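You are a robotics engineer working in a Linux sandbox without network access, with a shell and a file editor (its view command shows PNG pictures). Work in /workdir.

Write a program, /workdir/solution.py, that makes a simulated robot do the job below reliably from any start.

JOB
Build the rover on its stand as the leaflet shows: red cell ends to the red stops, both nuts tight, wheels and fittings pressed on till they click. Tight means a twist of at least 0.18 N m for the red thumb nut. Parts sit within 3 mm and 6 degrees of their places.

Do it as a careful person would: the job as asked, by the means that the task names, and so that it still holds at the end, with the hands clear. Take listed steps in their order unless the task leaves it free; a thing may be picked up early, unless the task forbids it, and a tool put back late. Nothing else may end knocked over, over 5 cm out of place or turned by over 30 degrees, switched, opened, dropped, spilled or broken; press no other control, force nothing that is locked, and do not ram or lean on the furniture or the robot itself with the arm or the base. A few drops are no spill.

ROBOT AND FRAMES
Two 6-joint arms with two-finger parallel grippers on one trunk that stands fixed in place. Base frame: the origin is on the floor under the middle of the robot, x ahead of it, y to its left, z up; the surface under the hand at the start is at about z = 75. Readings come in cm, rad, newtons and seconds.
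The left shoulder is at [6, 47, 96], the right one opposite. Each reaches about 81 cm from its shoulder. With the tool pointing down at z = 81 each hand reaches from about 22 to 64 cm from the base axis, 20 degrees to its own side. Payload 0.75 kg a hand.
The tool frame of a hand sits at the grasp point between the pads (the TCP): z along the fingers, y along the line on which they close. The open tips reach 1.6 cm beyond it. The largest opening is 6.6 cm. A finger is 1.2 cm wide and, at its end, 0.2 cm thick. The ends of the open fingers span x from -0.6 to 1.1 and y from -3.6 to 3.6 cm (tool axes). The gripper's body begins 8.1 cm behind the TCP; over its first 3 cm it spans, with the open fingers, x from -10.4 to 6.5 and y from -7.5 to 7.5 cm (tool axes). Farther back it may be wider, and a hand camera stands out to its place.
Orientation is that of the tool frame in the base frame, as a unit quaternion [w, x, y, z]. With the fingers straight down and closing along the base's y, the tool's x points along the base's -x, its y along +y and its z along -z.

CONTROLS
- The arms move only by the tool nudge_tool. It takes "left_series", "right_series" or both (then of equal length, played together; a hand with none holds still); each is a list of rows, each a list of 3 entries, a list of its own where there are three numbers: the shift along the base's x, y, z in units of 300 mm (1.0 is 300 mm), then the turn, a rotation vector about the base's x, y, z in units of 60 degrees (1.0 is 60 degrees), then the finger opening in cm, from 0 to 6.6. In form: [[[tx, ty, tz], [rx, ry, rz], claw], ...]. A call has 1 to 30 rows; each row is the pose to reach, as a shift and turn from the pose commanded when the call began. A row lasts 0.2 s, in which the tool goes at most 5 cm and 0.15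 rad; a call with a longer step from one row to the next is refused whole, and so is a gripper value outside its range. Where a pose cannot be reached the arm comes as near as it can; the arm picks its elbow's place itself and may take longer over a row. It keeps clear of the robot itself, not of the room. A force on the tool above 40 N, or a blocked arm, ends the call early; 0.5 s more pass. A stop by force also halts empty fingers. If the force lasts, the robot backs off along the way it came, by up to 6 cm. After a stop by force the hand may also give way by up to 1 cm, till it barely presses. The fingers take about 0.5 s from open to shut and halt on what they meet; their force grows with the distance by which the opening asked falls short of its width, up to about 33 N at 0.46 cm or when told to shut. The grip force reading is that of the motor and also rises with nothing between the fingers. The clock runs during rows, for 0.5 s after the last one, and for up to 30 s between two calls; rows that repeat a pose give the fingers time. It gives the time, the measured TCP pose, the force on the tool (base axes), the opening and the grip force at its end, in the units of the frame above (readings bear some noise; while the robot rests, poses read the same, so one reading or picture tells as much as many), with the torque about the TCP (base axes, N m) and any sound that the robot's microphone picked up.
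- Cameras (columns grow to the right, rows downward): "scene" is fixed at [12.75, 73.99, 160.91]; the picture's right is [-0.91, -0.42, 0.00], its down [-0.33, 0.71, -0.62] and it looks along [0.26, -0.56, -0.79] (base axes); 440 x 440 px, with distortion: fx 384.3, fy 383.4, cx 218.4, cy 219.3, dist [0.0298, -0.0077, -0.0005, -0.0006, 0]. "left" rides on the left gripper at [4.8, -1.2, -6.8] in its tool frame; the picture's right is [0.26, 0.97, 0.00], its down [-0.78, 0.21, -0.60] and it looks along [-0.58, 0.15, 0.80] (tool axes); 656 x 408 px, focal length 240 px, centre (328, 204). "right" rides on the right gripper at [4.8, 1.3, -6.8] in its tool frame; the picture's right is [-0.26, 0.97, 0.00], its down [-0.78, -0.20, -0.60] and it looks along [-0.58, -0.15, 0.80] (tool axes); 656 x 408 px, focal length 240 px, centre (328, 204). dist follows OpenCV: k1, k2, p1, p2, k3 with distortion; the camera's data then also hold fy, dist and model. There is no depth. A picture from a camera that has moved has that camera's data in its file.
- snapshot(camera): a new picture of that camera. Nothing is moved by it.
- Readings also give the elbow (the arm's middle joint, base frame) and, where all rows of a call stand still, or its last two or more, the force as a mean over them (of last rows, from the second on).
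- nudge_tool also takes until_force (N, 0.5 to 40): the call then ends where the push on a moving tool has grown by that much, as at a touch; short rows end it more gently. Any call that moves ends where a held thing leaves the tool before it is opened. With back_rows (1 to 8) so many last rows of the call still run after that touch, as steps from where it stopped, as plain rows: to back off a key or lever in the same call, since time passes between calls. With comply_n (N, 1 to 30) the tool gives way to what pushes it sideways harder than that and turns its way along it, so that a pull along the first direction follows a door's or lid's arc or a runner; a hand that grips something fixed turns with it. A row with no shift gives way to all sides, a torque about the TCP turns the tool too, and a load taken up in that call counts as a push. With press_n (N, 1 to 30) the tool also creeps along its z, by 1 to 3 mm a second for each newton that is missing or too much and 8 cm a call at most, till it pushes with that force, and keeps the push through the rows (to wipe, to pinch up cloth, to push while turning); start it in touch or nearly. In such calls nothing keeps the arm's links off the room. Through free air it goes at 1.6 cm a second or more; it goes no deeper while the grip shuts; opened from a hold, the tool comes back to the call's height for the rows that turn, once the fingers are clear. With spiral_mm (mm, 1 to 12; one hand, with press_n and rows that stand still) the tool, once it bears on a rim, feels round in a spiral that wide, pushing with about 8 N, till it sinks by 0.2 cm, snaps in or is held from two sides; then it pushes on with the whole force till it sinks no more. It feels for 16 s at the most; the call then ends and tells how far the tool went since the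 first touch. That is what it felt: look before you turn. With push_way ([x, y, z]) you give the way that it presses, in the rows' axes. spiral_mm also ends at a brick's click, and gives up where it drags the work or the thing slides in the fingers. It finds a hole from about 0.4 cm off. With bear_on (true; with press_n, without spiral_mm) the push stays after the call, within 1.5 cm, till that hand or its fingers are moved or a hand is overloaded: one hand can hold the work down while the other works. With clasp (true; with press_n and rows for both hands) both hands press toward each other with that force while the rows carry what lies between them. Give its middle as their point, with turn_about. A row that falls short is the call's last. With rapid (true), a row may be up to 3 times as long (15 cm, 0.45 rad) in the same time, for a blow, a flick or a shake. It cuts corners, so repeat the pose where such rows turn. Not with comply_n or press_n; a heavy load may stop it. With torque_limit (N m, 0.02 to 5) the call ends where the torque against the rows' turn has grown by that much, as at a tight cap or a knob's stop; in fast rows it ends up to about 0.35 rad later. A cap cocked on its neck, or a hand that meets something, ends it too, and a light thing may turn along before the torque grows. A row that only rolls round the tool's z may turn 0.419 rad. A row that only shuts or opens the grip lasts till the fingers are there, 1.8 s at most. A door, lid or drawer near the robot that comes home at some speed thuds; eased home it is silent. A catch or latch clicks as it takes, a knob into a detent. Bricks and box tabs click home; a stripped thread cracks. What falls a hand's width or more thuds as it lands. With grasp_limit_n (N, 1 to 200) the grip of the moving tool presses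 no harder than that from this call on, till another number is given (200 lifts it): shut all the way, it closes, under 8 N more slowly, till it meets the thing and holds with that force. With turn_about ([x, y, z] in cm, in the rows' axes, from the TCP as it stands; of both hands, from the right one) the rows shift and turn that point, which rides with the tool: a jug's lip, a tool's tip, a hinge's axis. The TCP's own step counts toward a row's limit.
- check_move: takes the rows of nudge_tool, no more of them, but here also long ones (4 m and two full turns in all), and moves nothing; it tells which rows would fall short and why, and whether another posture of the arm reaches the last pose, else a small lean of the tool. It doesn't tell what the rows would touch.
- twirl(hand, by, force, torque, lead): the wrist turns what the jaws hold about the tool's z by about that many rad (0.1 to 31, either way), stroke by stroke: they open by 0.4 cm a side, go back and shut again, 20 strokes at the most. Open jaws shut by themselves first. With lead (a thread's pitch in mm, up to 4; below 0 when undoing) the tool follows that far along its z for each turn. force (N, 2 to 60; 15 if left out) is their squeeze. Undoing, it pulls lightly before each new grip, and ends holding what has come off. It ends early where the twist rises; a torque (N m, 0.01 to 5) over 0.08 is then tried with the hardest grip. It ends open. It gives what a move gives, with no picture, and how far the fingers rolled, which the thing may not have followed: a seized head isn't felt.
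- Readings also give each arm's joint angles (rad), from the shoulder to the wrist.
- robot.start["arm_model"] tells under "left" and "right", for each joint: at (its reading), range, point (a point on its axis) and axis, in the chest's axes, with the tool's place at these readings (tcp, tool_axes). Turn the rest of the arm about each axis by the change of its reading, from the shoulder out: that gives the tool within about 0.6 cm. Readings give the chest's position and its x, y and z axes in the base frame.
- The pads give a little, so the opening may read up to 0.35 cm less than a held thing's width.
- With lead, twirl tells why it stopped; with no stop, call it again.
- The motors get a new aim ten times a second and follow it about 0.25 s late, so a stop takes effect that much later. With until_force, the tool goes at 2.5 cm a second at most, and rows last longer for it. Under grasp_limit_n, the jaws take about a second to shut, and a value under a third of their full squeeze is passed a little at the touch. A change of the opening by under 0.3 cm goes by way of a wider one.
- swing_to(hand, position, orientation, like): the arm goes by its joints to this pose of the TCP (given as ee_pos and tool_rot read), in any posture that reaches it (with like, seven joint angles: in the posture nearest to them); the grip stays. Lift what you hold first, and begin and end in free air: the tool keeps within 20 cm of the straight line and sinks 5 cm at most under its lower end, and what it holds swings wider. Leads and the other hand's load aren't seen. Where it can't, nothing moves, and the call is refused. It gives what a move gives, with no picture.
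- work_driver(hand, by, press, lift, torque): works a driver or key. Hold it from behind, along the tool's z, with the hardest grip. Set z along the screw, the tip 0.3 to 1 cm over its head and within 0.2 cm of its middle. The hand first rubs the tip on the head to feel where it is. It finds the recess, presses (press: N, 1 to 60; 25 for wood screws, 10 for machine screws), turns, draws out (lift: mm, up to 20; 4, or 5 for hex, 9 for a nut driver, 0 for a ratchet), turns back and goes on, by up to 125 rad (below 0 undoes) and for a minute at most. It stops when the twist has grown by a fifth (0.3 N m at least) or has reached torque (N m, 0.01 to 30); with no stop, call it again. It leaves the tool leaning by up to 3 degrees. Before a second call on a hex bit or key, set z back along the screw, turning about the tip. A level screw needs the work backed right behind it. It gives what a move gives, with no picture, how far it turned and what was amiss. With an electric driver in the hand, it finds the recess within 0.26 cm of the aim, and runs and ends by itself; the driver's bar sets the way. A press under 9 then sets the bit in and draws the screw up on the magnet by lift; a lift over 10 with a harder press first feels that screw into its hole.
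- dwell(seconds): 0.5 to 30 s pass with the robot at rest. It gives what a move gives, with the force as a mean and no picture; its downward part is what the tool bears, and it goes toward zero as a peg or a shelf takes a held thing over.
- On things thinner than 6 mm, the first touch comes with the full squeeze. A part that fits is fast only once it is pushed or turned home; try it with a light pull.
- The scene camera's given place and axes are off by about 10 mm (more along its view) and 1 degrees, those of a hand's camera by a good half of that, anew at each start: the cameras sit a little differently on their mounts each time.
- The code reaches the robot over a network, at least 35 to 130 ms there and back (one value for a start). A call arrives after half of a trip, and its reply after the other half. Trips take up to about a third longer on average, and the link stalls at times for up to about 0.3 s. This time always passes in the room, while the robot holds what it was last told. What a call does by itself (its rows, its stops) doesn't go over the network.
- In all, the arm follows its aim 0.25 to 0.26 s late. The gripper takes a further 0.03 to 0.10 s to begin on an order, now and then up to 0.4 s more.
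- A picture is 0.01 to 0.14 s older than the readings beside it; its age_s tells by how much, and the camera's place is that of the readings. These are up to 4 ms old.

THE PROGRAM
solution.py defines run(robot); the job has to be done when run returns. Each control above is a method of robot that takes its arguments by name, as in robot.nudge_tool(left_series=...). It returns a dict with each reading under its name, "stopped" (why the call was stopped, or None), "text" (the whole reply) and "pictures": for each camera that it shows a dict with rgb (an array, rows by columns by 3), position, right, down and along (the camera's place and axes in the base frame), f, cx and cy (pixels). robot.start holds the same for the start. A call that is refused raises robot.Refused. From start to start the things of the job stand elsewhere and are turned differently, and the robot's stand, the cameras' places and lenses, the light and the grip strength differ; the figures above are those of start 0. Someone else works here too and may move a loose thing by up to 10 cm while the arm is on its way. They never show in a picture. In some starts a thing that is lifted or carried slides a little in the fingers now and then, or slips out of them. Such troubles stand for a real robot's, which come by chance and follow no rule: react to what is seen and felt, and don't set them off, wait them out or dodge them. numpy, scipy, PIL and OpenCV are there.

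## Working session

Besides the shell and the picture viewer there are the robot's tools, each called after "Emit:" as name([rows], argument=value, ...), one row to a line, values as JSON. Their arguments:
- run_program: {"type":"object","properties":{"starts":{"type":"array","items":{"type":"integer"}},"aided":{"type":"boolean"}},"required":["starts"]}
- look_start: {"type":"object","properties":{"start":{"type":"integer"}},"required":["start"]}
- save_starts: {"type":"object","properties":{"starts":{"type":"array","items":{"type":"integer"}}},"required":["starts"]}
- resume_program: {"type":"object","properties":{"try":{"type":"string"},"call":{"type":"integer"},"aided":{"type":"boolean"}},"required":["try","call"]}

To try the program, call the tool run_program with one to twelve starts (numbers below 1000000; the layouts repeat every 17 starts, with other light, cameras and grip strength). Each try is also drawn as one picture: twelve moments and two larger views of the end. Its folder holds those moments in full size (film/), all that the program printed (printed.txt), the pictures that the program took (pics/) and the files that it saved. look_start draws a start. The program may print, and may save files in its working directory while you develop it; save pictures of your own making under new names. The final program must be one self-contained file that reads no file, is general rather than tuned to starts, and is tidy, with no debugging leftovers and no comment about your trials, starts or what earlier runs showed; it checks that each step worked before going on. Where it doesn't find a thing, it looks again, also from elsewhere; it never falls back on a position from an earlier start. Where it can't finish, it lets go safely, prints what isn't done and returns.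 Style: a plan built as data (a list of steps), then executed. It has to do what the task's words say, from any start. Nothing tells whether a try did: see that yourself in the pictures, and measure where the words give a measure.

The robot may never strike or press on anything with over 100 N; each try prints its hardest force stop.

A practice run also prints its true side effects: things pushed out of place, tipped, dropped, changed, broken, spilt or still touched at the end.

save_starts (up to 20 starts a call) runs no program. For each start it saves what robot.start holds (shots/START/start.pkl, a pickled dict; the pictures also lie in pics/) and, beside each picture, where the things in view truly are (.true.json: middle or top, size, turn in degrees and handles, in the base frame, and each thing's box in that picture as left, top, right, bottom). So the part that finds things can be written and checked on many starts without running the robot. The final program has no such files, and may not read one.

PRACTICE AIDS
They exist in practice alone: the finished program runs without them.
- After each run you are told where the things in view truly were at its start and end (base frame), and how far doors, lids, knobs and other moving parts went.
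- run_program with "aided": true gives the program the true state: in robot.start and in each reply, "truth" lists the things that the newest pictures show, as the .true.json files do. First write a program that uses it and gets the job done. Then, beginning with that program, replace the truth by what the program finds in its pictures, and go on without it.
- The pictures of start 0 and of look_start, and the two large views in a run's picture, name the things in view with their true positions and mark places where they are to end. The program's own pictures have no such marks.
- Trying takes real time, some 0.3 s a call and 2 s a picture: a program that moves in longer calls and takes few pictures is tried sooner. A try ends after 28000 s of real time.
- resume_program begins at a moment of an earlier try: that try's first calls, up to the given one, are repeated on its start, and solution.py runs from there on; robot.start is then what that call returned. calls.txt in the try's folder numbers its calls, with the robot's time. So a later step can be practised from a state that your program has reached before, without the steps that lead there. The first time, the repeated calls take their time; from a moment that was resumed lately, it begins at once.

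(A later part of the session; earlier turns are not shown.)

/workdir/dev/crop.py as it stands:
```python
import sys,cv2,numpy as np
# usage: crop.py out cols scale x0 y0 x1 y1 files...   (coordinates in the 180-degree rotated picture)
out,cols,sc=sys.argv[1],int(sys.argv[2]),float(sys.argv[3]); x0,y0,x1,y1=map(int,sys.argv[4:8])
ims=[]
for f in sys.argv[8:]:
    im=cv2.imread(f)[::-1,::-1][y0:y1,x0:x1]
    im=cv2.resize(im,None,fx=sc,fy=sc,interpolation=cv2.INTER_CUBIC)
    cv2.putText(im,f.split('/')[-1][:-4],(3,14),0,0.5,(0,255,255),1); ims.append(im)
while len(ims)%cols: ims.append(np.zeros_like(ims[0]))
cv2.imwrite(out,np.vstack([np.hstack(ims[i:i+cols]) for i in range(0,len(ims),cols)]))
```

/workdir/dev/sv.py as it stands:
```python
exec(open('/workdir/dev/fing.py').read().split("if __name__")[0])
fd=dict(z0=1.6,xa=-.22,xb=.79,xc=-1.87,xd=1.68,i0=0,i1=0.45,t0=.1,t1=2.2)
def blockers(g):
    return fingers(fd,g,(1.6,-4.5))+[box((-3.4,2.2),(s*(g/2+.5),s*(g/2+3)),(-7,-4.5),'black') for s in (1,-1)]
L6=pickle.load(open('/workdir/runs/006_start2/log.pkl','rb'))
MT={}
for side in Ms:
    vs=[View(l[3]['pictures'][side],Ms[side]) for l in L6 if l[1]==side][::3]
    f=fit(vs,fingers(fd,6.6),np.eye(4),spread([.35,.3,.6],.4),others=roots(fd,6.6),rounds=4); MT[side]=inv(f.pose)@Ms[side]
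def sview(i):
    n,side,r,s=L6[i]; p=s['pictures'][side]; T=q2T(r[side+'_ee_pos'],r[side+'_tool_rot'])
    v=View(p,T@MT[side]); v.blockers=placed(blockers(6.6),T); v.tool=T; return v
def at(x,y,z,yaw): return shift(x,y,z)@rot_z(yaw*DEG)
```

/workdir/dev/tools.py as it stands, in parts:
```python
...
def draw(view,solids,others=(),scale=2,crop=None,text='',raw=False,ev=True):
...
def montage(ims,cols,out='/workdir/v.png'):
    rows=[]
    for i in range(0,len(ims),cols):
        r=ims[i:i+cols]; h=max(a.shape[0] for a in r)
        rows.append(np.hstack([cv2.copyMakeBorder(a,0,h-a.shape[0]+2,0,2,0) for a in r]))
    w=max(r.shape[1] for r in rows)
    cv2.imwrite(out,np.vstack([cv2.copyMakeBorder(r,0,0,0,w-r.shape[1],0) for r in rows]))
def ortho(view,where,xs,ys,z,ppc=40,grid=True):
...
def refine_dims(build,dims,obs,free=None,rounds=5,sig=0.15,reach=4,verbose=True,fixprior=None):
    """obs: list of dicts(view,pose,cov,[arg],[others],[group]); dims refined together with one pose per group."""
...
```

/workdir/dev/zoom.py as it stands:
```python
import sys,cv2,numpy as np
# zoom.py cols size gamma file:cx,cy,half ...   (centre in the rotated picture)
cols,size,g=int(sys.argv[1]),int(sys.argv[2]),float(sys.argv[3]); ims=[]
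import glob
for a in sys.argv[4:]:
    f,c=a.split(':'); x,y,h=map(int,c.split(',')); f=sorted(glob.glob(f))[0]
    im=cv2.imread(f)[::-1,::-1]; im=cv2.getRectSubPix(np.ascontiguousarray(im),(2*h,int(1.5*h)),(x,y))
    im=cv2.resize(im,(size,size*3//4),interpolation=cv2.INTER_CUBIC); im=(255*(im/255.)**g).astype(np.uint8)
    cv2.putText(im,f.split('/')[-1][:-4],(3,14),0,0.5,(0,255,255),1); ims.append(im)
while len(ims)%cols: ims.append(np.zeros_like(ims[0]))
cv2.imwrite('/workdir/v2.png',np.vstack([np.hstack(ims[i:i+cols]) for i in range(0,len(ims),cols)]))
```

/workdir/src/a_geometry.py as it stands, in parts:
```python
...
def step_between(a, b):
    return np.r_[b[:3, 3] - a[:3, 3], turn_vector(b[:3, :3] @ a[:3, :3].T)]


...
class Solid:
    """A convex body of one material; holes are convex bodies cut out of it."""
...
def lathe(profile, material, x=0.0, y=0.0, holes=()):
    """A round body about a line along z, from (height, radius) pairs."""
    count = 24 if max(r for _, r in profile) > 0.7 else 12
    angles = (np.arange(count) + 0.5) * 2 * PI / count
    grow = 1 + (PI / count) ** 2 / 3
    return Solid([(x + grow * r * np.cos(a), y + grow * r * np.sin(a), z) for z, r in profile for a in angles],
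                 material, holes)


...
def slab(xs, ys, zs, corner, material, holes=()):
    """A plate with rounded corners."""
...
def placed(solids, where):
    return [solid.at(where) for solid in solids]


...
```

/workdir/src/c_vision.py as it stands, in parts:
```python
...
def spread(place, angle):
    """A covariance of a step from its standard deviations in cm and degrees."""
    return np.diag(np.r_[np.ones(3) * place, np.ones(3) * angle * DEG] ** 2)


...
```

View /workdir/v2.png

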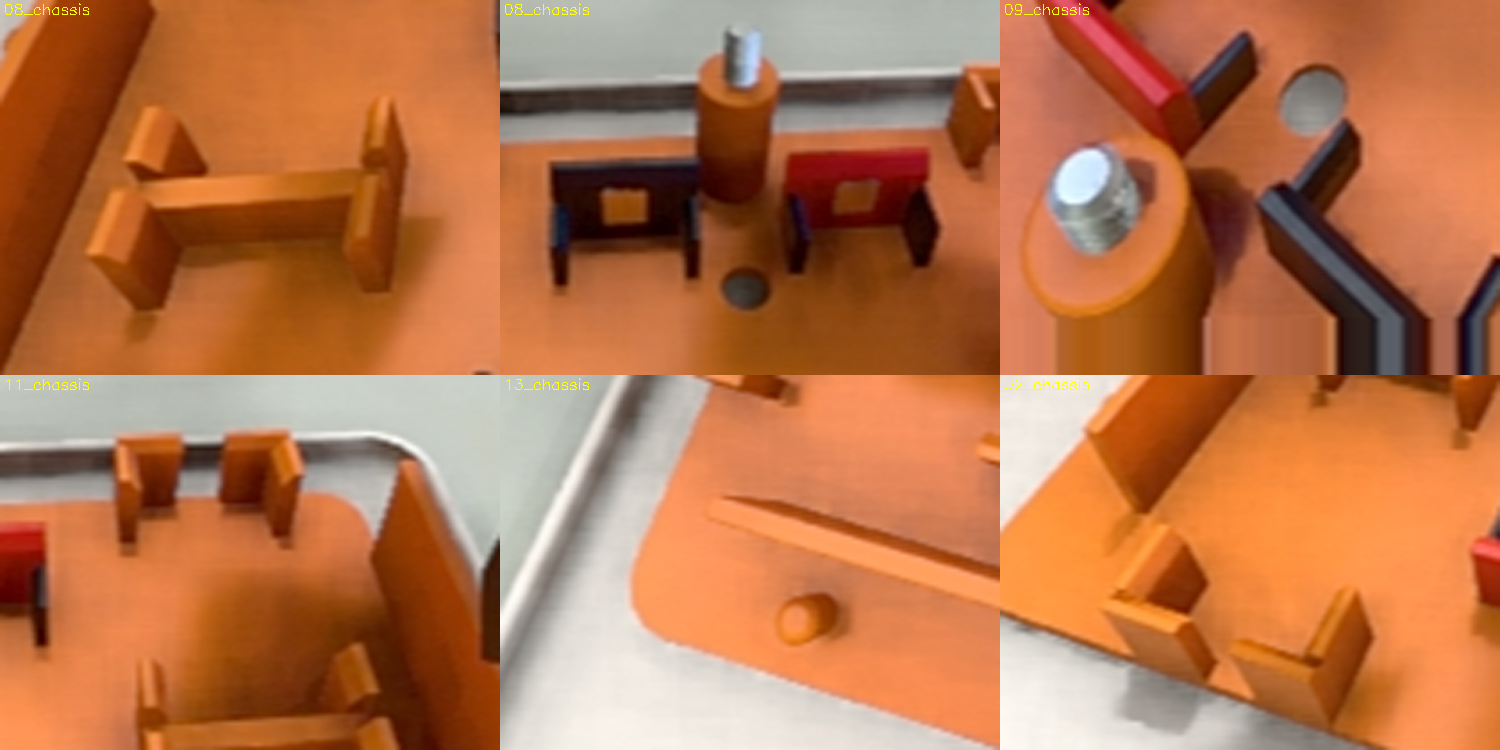

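```bash
cd /workdir && cat > dev/m_chassis.py <<'E'
exec(open('/workdir/dev/sv.py').read())
def wall(xs,ys,zs,mat,lx=0,ly=0):
    """first x / y is the inner face"""
    c=max(lx,ly)*1.5; sx,sy=np.sign(xs[1]-xs[0]),np.sign(ys[1]-ys[0])
    return Solid(list(itertools.product(xs,ys,(zs[0],zs[1]-c)))+list(itertools.product((xs[0]+sx*lx,xs[1]),(ys[0]+sy*ly,ys[1]),(zs[1],))),mat)
def chassis(d):
    g=type('D',(),d); z=g.pt
    S=[slab((-g.rear,g.front),(-g.w,g.w),(0,z),g.cr,'orange',[rod((-1,1),g.hr,'open',0,s*g.hy) for s in (1,-1)])]
    for a in (1,-1):
        S.append(box((a*g.wx0,a*g.wx1),(-g.wy,g.wy),(z,g.wz),'orange'))
        S.append(rod((z,g.postz),g.postr,'orange',0,a*g.posty)); S.append(rod((g.postz,g.studz),g.studr,'metal',0,a*g.posty))
        S.append(lathe([(z,g.pegr),(g.pegz-.25,g.pegr),(g.pegz,g.pegr*.5)],'orange',g.pegx,a*g.pegy))
        S.append(box((a*g.ax-g.ci,a*g.ax+g.ci),(-g.hb,g.hb),(z,g.hz),'orange'))
        for b in (1,-1):
            for c in (1,-1):
                xs=(a*g.ax+c*g.ci,a*g.ax+c*g.co)
                S.append(wall(xs,(b*g.hb,b*g.hf),(z,g.fz),'orange',lx=.12))
                S.append(wall(xs,(b*g.ly0,b*g.ly1),(z,g.fz),'orange',lx=.12))
                S.append(wall((a*g.ax+c*g.slot,xs[1]),(b*g.ly1,b*g.ly2),(z,g.lz),'orange',lx=.12,ly=.12))
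                S.append(wall((a*g.bx+c*g.bi,a*g.bx+c*g.bo),(b*g.by0,b*g.by1),(z,g.bfz),'black',lx=.1))
            S.append(wall((a*g.bx-g.bw,a*g.bx+g.bw),(b*g.by1,b*g.by2),(z,g.bz),'red' if a==b else 'black',ly=.12))
    return S
cd=dict(pt=.3,rear=9.5,front=11.4,w=5.8,cr=1.,hr=.4,hy=2.2,wx0=9.2,wx1=9.5,wy=4.4,wz=2.9,postz=2.9,postr=.7,posty=4.7,studz=4.,studr=.3,pegr=.28,pegz=1.2,pegx=10.5,pegy=2.8,
 ax=6.2,ci=1.3,co=1.6,hb=.2,hz=1.6,hf=1.2,fz=1.9,ly0=4.6,ly1=5.5,ly2=5.8,slot=.45,lz=1.9,bx=1.9,bi=1.,bo=1.3,by0=2.4,by1=3.35,by2=3.65,bw=1.35,bz=1.7,bfz=1.3)
if __name__=='__main__':
    T=at(48.5,56.8,75.4,180); obs=[]; S=chassis(cd)
    for i in range(16):
        v=sview(i); t=time.time(); f=fit([v],S,T,spread(.4,1.5)); print(i,'%.2f %d %.2fs'%(f.score,f.count,time.time()-t),step_between(T,f.pose)/[1,1,1,DEG,DEG,DEG])
        obs.append(dict(view=v,pose=f.pose,cov=spread(.5,2)))
    for reach in (6,4,2): cd=refine_dims(chassis,cd,obs,free=[k for k in cd if k not in('w','pt')],rounds=3,sig=.3,reach=reach,verbose=reach==2)
    S=chassis(cd); pickle.dump((cd,[o['pose'] for o in obs]),open('dev/chassis.pkl','wb'))
    montage([draw(obs[i]['view'],placed(S,obs[i]['pose']),scale=1.9,crop=[120,170,540,408]) for i in (2,8,11,13)],2)
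E
python dev/m_chassis.py
```

```text
0 0.47 831 0.05s [ 0.04  0.11  0.11  2.6  -0.57 -0.08]
1 0.42 670 0.04s [-0.19 -0.26  0.39  1.92 -0.18 -0.46]
2 0.46 867 0.05s [ 0.41 -0.32  0.35  1.34 -1.78 -0.94]
3 0.47 876 0.05s [-0.46  0.13 -0.3   2.53 -0.24  0.22]
4 0.48 646 0.05s [-0.61  0.03 -0.18  2.4  -0.15  0.21]
5 0.48 866 0.07s [ 0.39 -0.86  0.57  0.54 -1.64 -1.41]
6 0.49 835 0.05s [-0.25  0.18 -0.22  2.65 -0.91 -0.08]
7 0.41 702 0.05s [ 0.01 -0.03  0.03  2.91 -0.83 -0.43]
8 0.39 666 0.07s [ 0.21 -0.43  0.26  1.63 -1.66 -0.97]
9 0.41 669 0.07s [-0.3  -0.08 -0.08  2.42 -0.57 -0.22]
10 0.39 328 0.04s [-0.05 -0.04 -0.17  2.28 -1.46 -0.21]
11 0.34 606 0.06s [ 0.09 -0.32  0.23  1.69 -2.27 -1.36]
12 0.41 291 0.03s [-0.32 -0.11 -0.07  2.65 -0.18  0.04]
13 0.46 1044 0.07s [-0.04 -0.06  0.08  2.47 -0.93 -0.56]
14 0.43 558 0.06s [ 0.17 -0.57  0.4   1.05 -1.43 -1.22]
15 0.47 831 0.06s [-0.41 -0.12  0.03  2.14 -0.85 -0.41]Traceback (most recent call last):
  File "/workdir/dev/m_chassis.py", line 30, in <module>
    for reach in (6,4,2): cd=refine_dims(chassis,cd,obs,free=[k for k in cd if k not in('w','pt')],rounds=3,sig=.3,reach=reach,verbose=reach==2)
                             ~~~~~~~~~~~^^^^^^^^^^^^^^^^^^^^^^^^^^^^^^^^^^^^^^^^^^^^^^^^^^^^^^^^^^^^^^^^^^^^^^^^^^^^^^^^^^^^^^^^^^^^^^^^^^^^^^^^
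  File "<string>", line 54, in refine_dims
ValueError: operands could not be broadcast together with shapes (768,3) (720,3) 
```

View /workdir/v.png

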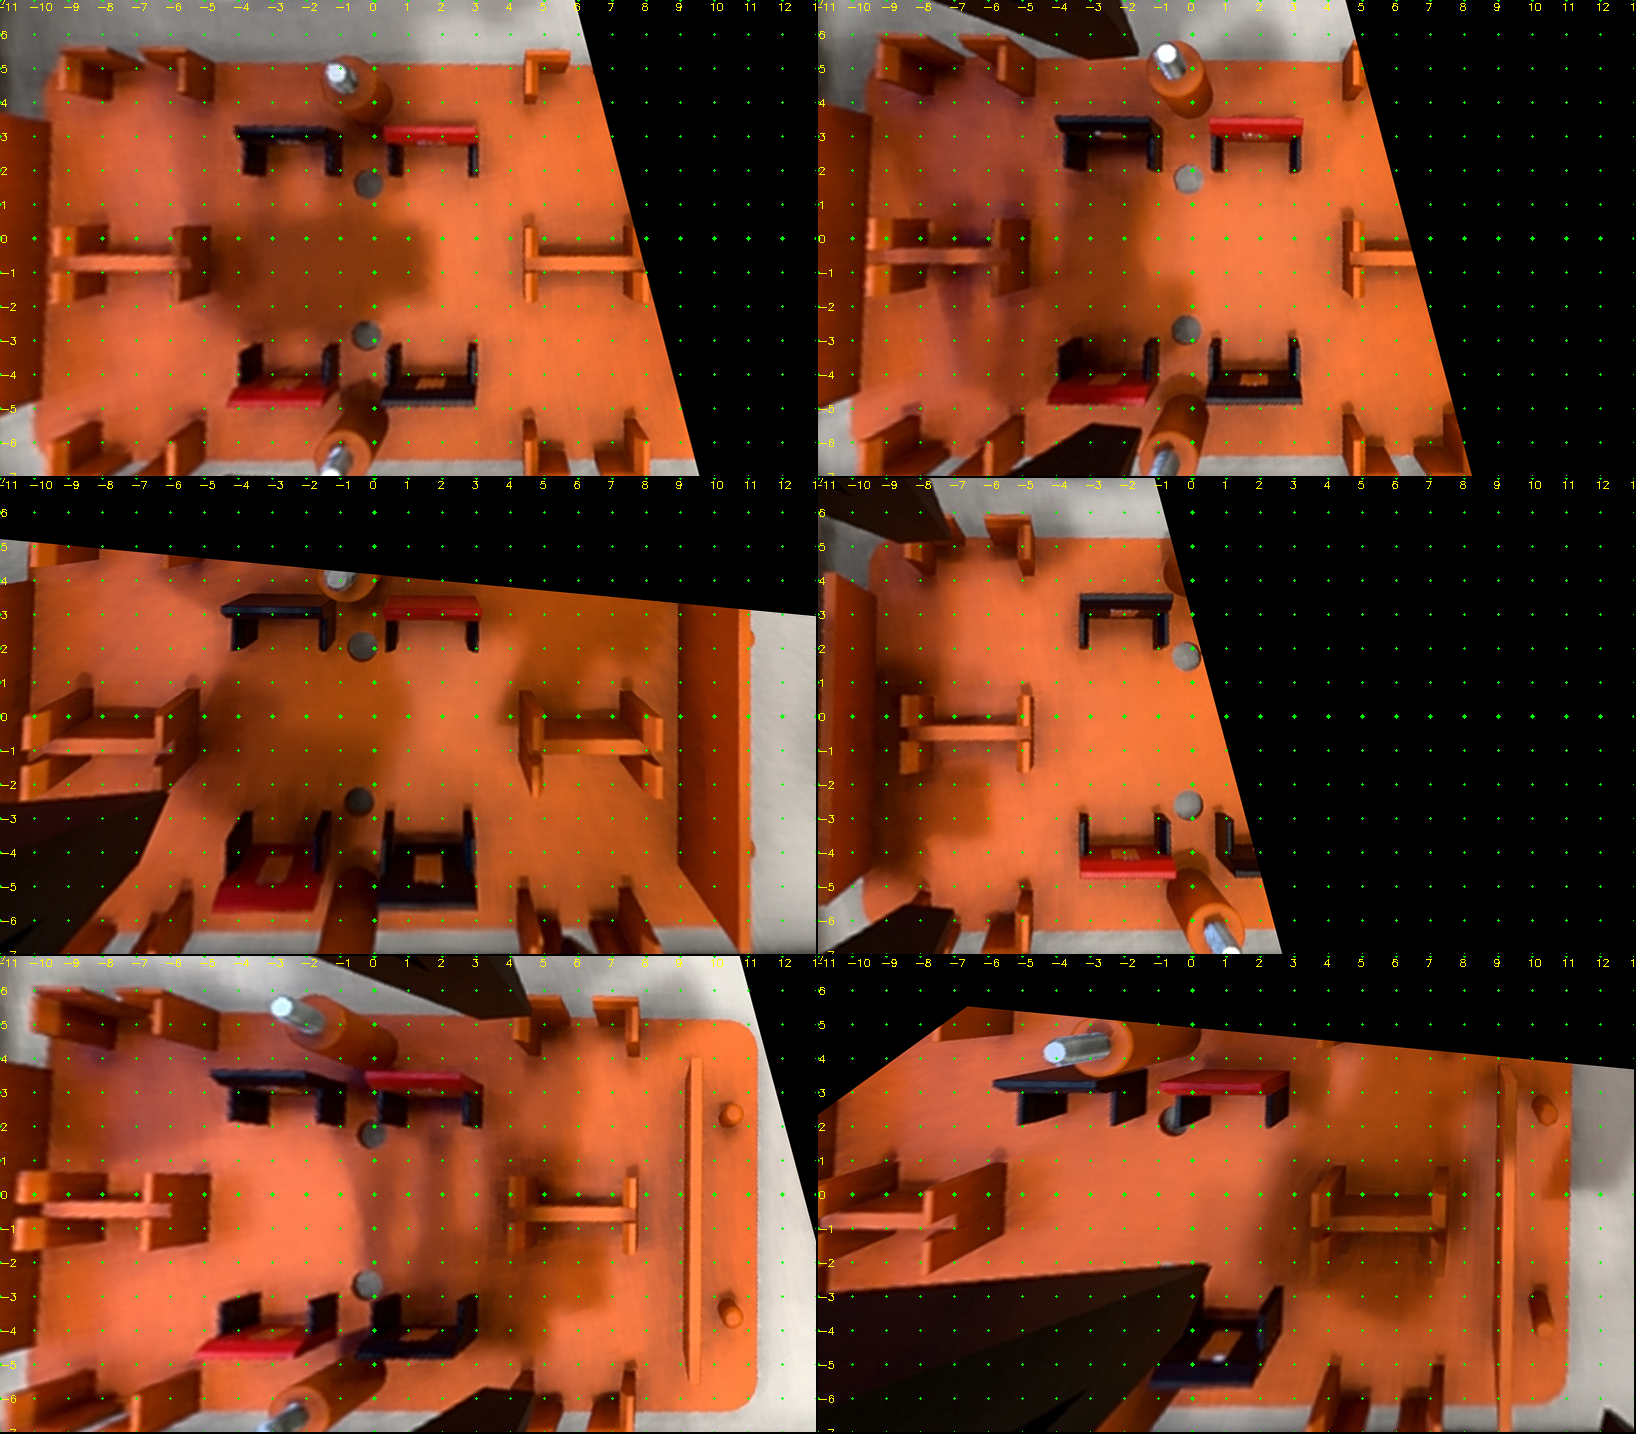

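```bash
cd /workdir && sed -i 's/count = 24 if max(r for _, r in profile) > 0.7 else 12/count = 24 if max(r for _, r in profile) > 0.58 else 12/' src/a_geometry.py && sed -i 's/; print(i,.%.2f %d.*$//' dev/m_chassis.py && python dev/m_chassis.py
```

```text
score 0.61 rear=9.482 front=11.409 cr=0.924(0.02) hr=0.400(0.30) hy=2.200(0.30) wx0=9.238 wx1=9.514 wy=3.986 wz=2.802 postz=2.855 postr=0.698 posty=4.707 studz=3.808 studr=0.284 pegr=0.310 pegz=1.444(0.03) pegx=10.529 pegy=2.798 ax=6.210 ci=1.335 co=1.653 hb=0.189 hz=1.492 hf=1.004 fz=1.996 ly0=4.605 ly1=5.565 ly2=5.796 slot=0.416 lz=2.020 bx=2.004 bi=0.981 bo=1.233 by0=2.417 by1=3.360 by2=3.693 bw=1.231 bz=2.000 bfz=1.360
```

```bash
cd /workdir && sed -i "s/rod((-1,1),g.hr/rod((0,z),g.hr/; s/if k not in('w','pt')/if k not in('w',)/; s/for reach in (6,4,2)/for reach in (6,5,4,3,2)/" dev/m_chassis.py && python dev/m_chassis.py
```

```text
score 0.61 pt=0.216 rear=9.471 front=11.397 cr=0.947(0.02) hr=0.431 hy=2.199 wx0=9.228 wx1=9.502 wy=3.982 wz=2.717 postz=2.770 postr=0.697 posty=4.702 studz=3.721 studr=0.285 pegr=0.307 pegz=1.362(0.03) pegx=10.520 pegy=2.796 ax=6.204 ci=1.333 co=1.651 hb=0.189 hz=1.411 hf=1.002 fz=1.913 ly0=4.600 ly1=5.563 ly2=5.789 slot=0.413 lz=1.937 bx=2.002 bi=0.980 bo=1.231 by0=2.414 by1=3.357 by2=3.688 bw=1.229 bz=1.919 bfz=1.276
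```

View /workdir/v.png

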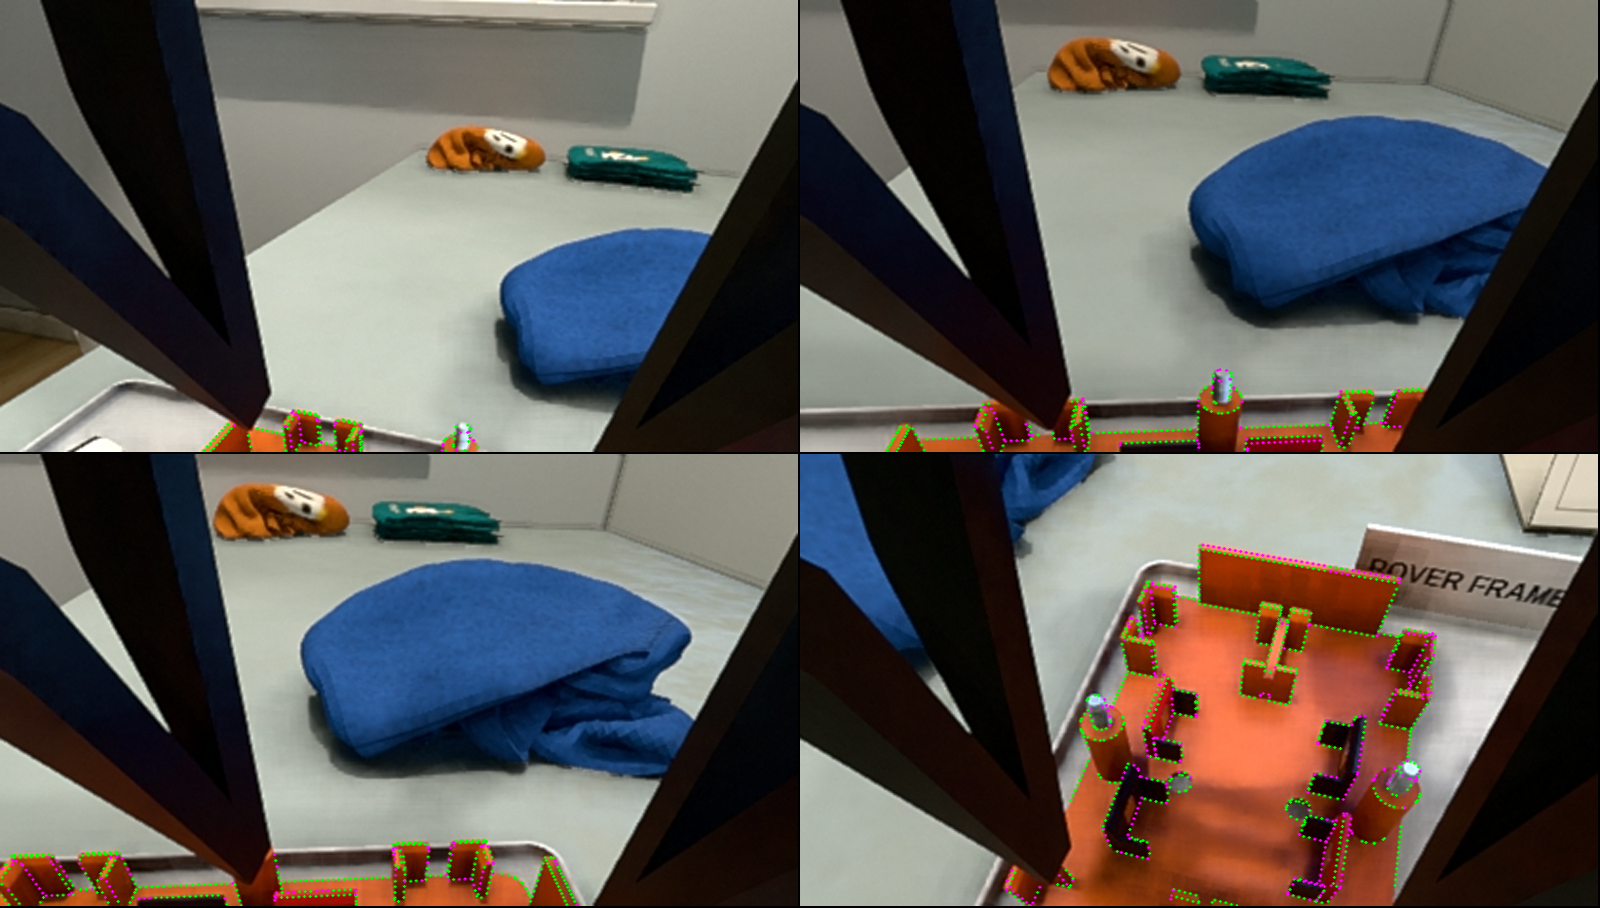

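```bash
cd /workdir && python dev/crop.py v2.png 4 1.0 120 130 540 408 sv/1[6-9]*.png sv/2*.png sv/3[0-1]*
```

```text
(no output)
```

View /workdir/v2.png

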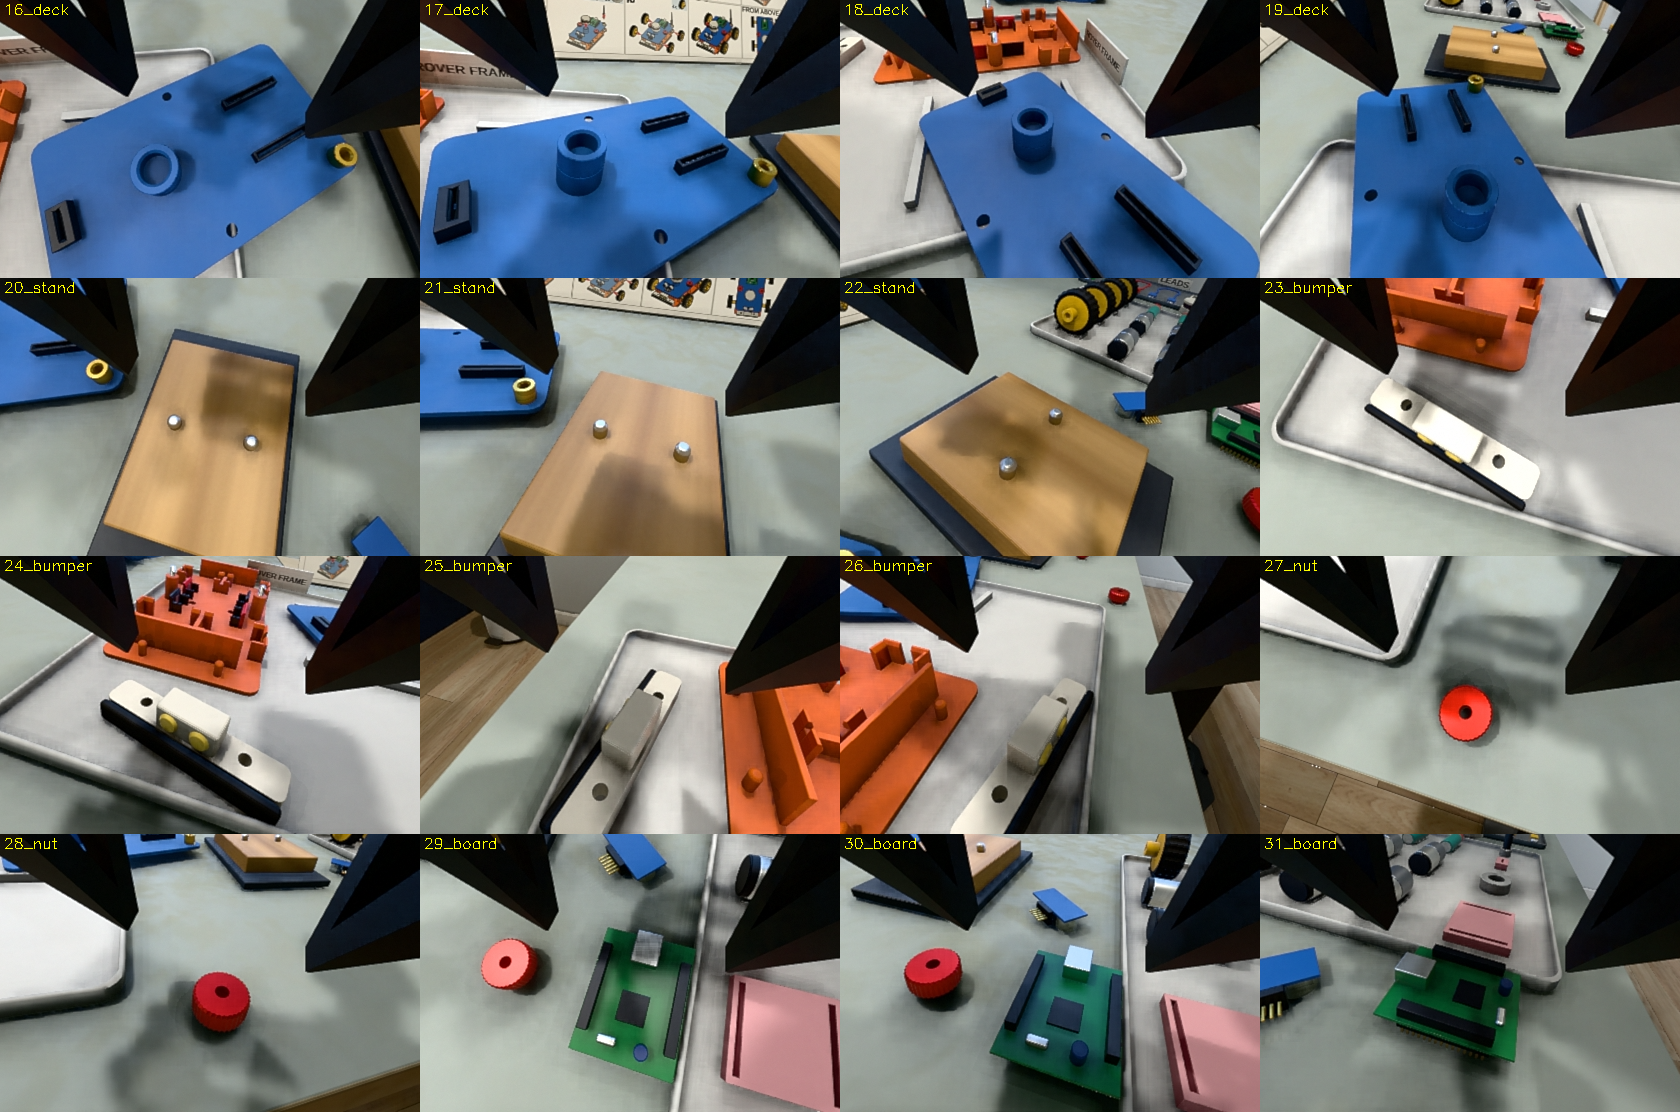

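```bash
cd /workdir && cat > /tmp/a.py <<'E'
exec(open('/workdir/dev/sv.py').read())
ims=[ortho(sview(16),at(50.6,38,76.2,112),(-11,11),(-7,7),0.3,ppc=34),ortho(sview(20),at(47.5,20.4,75,0),(-9,9),(-7,7),2.7,ppc=34),
ortho(sview(23),at(32.1,54.3,75.4,165-360),(-3,3),(-6,6),0.9,ppc=45),ortho(sview(29),at(35,7.3,75,180),(-4,4),(-4,4),1.0,ppc=65),ortho(sview(27),at(28.1,31.6,75,180),(-2,2),(-2,2),1.6,ppc=70)]
a=np.hstack(ims[:2]); montage(ims[2:],3); b=cv2.imread('v.png'); montage([a,b],1)
E
python /tmp/a.py; python dev/zoom.py 4 400 0.7 'sv/24*:300,290,60' 'sv/25*:340,300,55' 'sv/31*:310,300,65' 'sv/32*:330,290,70' 'sv/17*:160,340,45' 'sv/17*:410,280,70' 'sv/21*:340,290,55' 'sv/28*:340,300,45'
```

```text
(no output)
```

View /workdir/v.png

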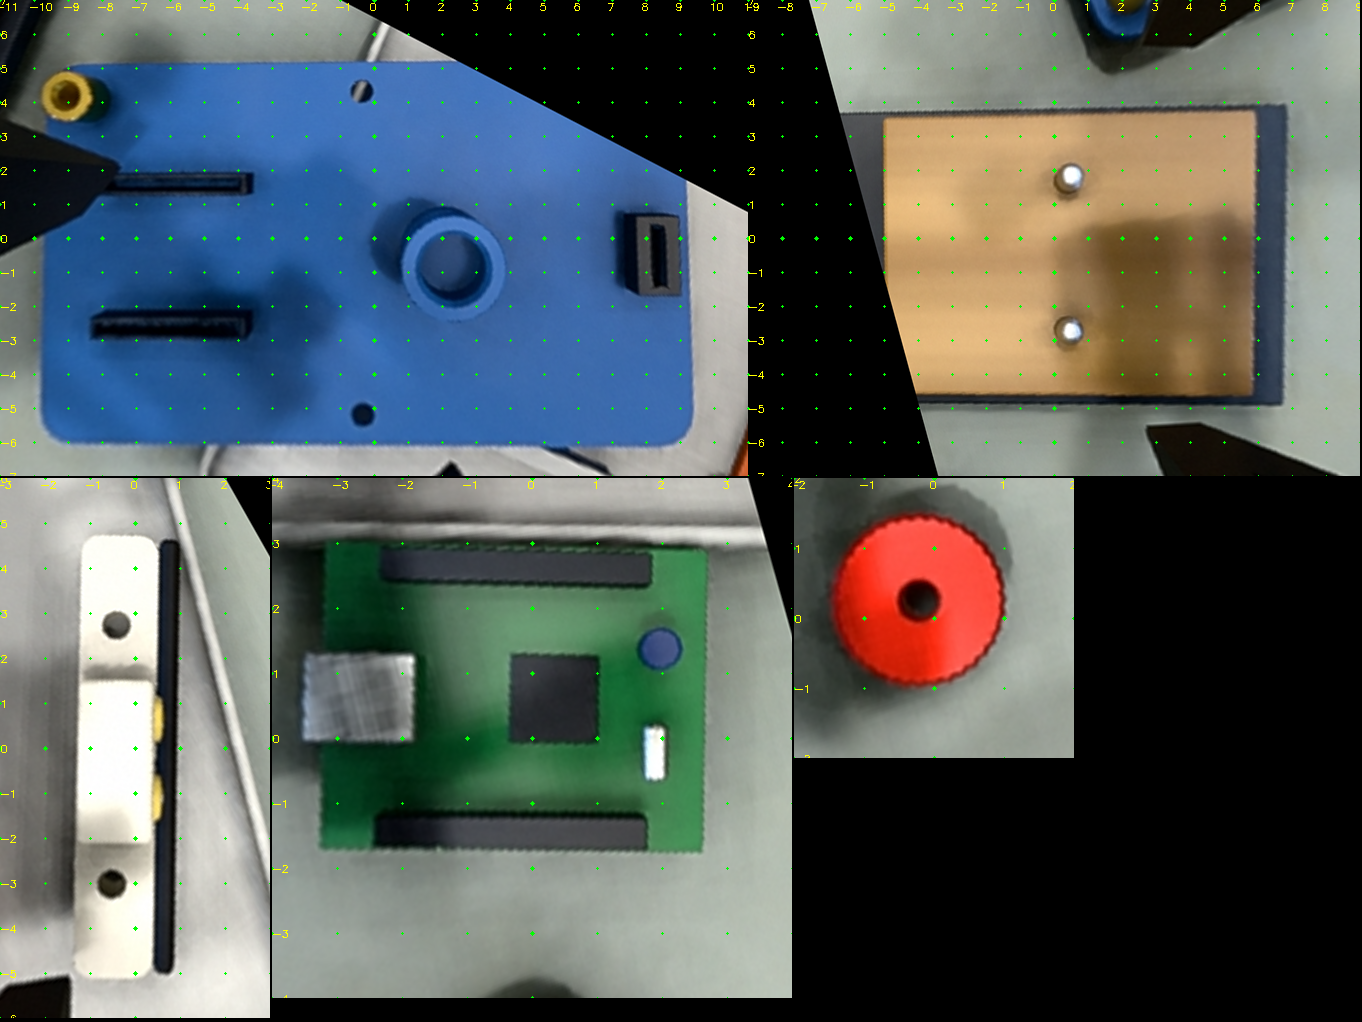

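View /workdir/v2.png

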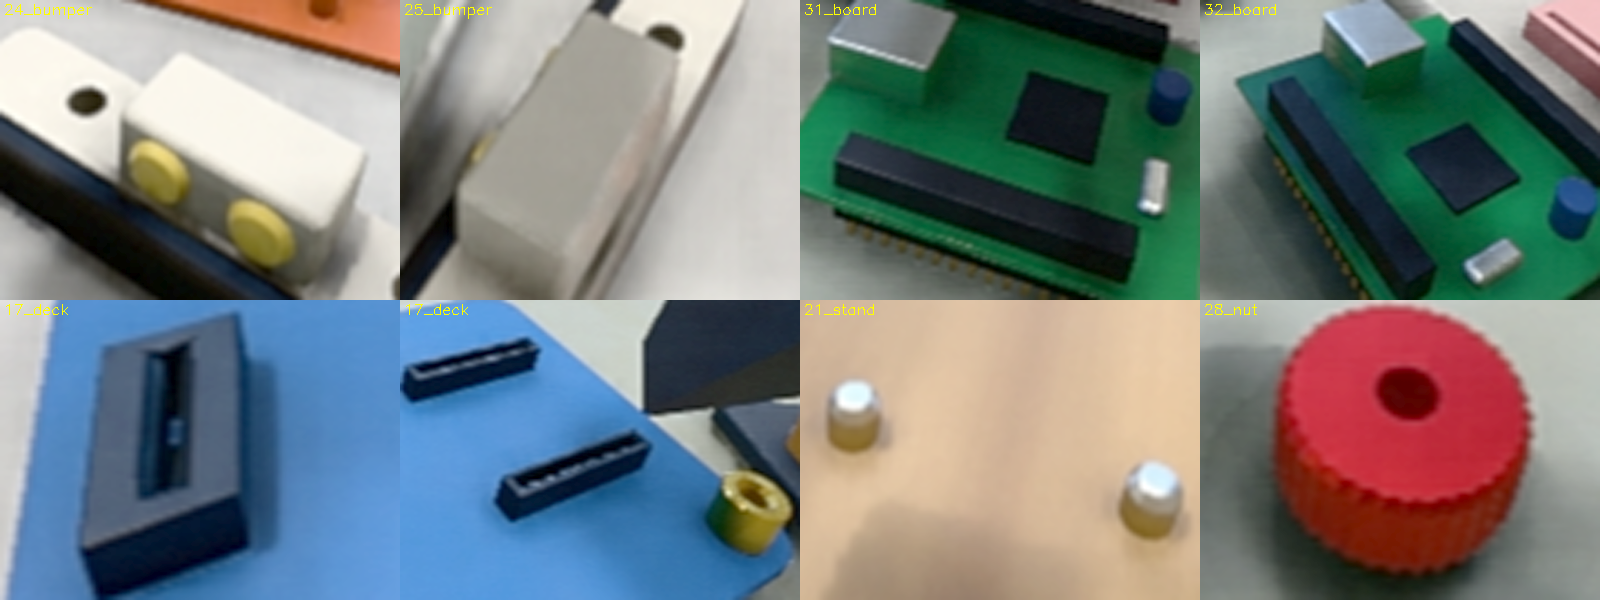

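```bash
cd /workdir && python dev/crop.py v2.png 6 1.35 235 200 435 390 sv/3[3-9]*.png sv/4*.png sv/5[0-6]*
```

```text
(no output)
```

View /workdir/v2.png

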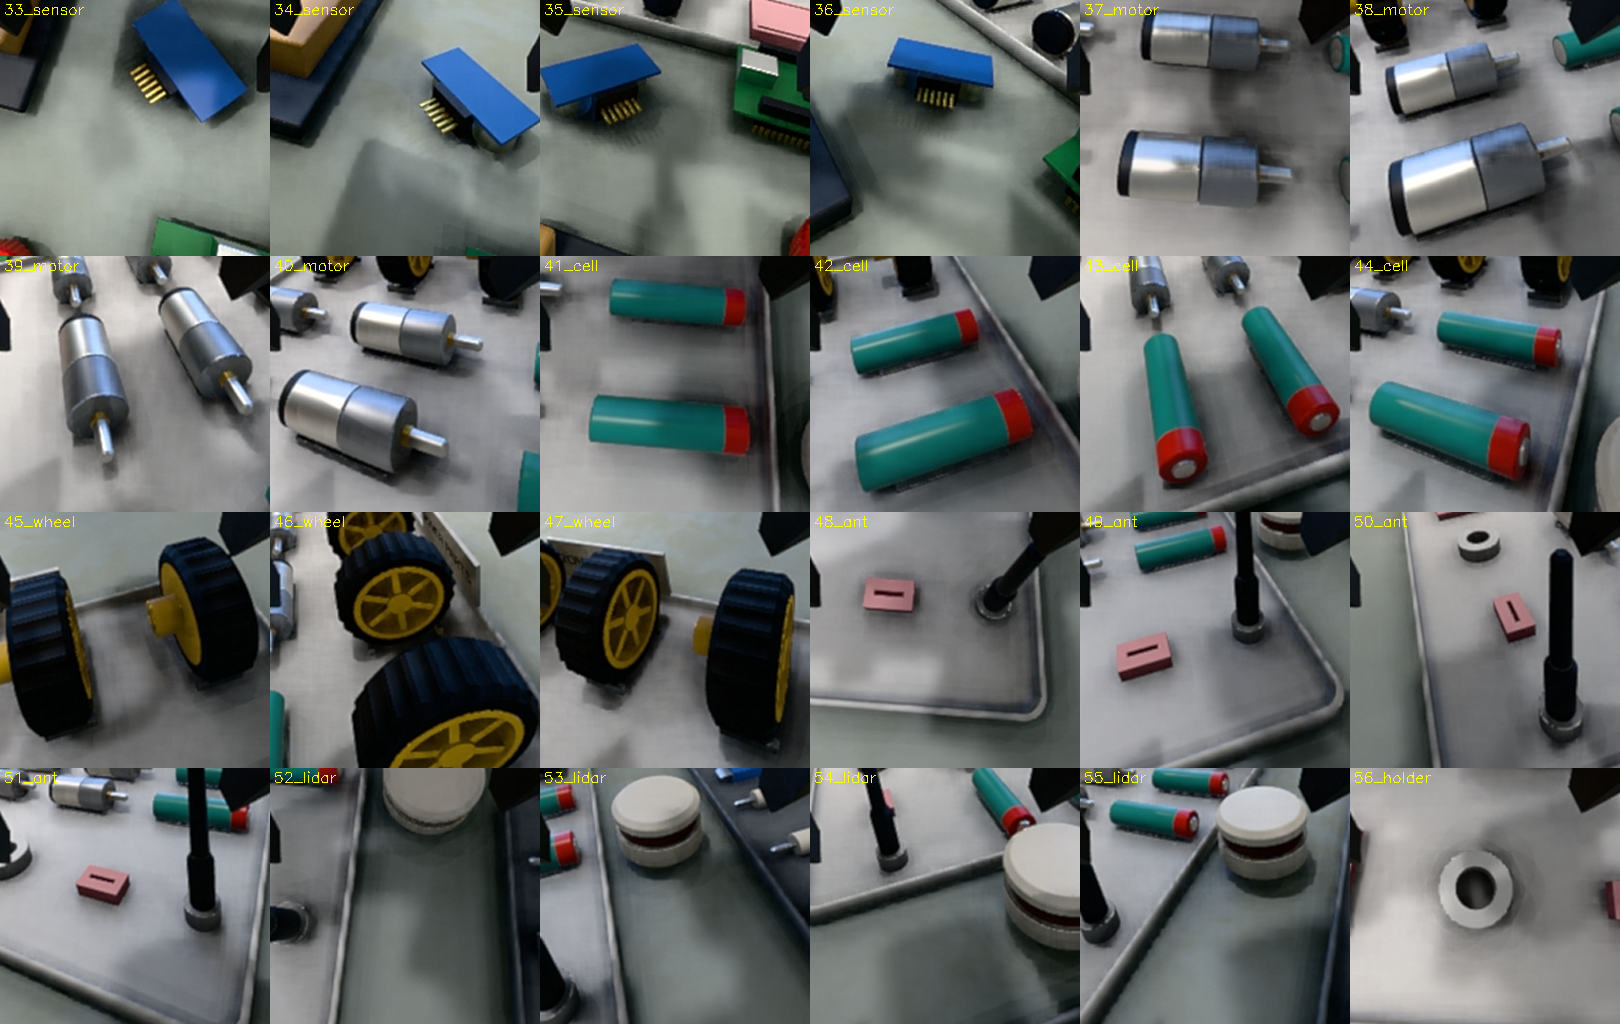

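```bash
cd /workdir && python dev/zoom.py 4 400 0.6 'sv/33*:368,250,45' 'sv/34*:385,275,45' 'sv/35*:280,265,50' 'sv/36*:335,255,45' 'sv/53*:320,250,50' 'sv/50*:365,295,75' 'sv/45*:385,270,60' 'sv/39*:335,310,55' && python -c "
import cv2
for i in range(3): print(cv2.imread(f'leaf{i}.png').shape)
"
```

```text
(1238, 1560, 3)
(1238, 1560, 3)
(1238, 1560, 3)
```

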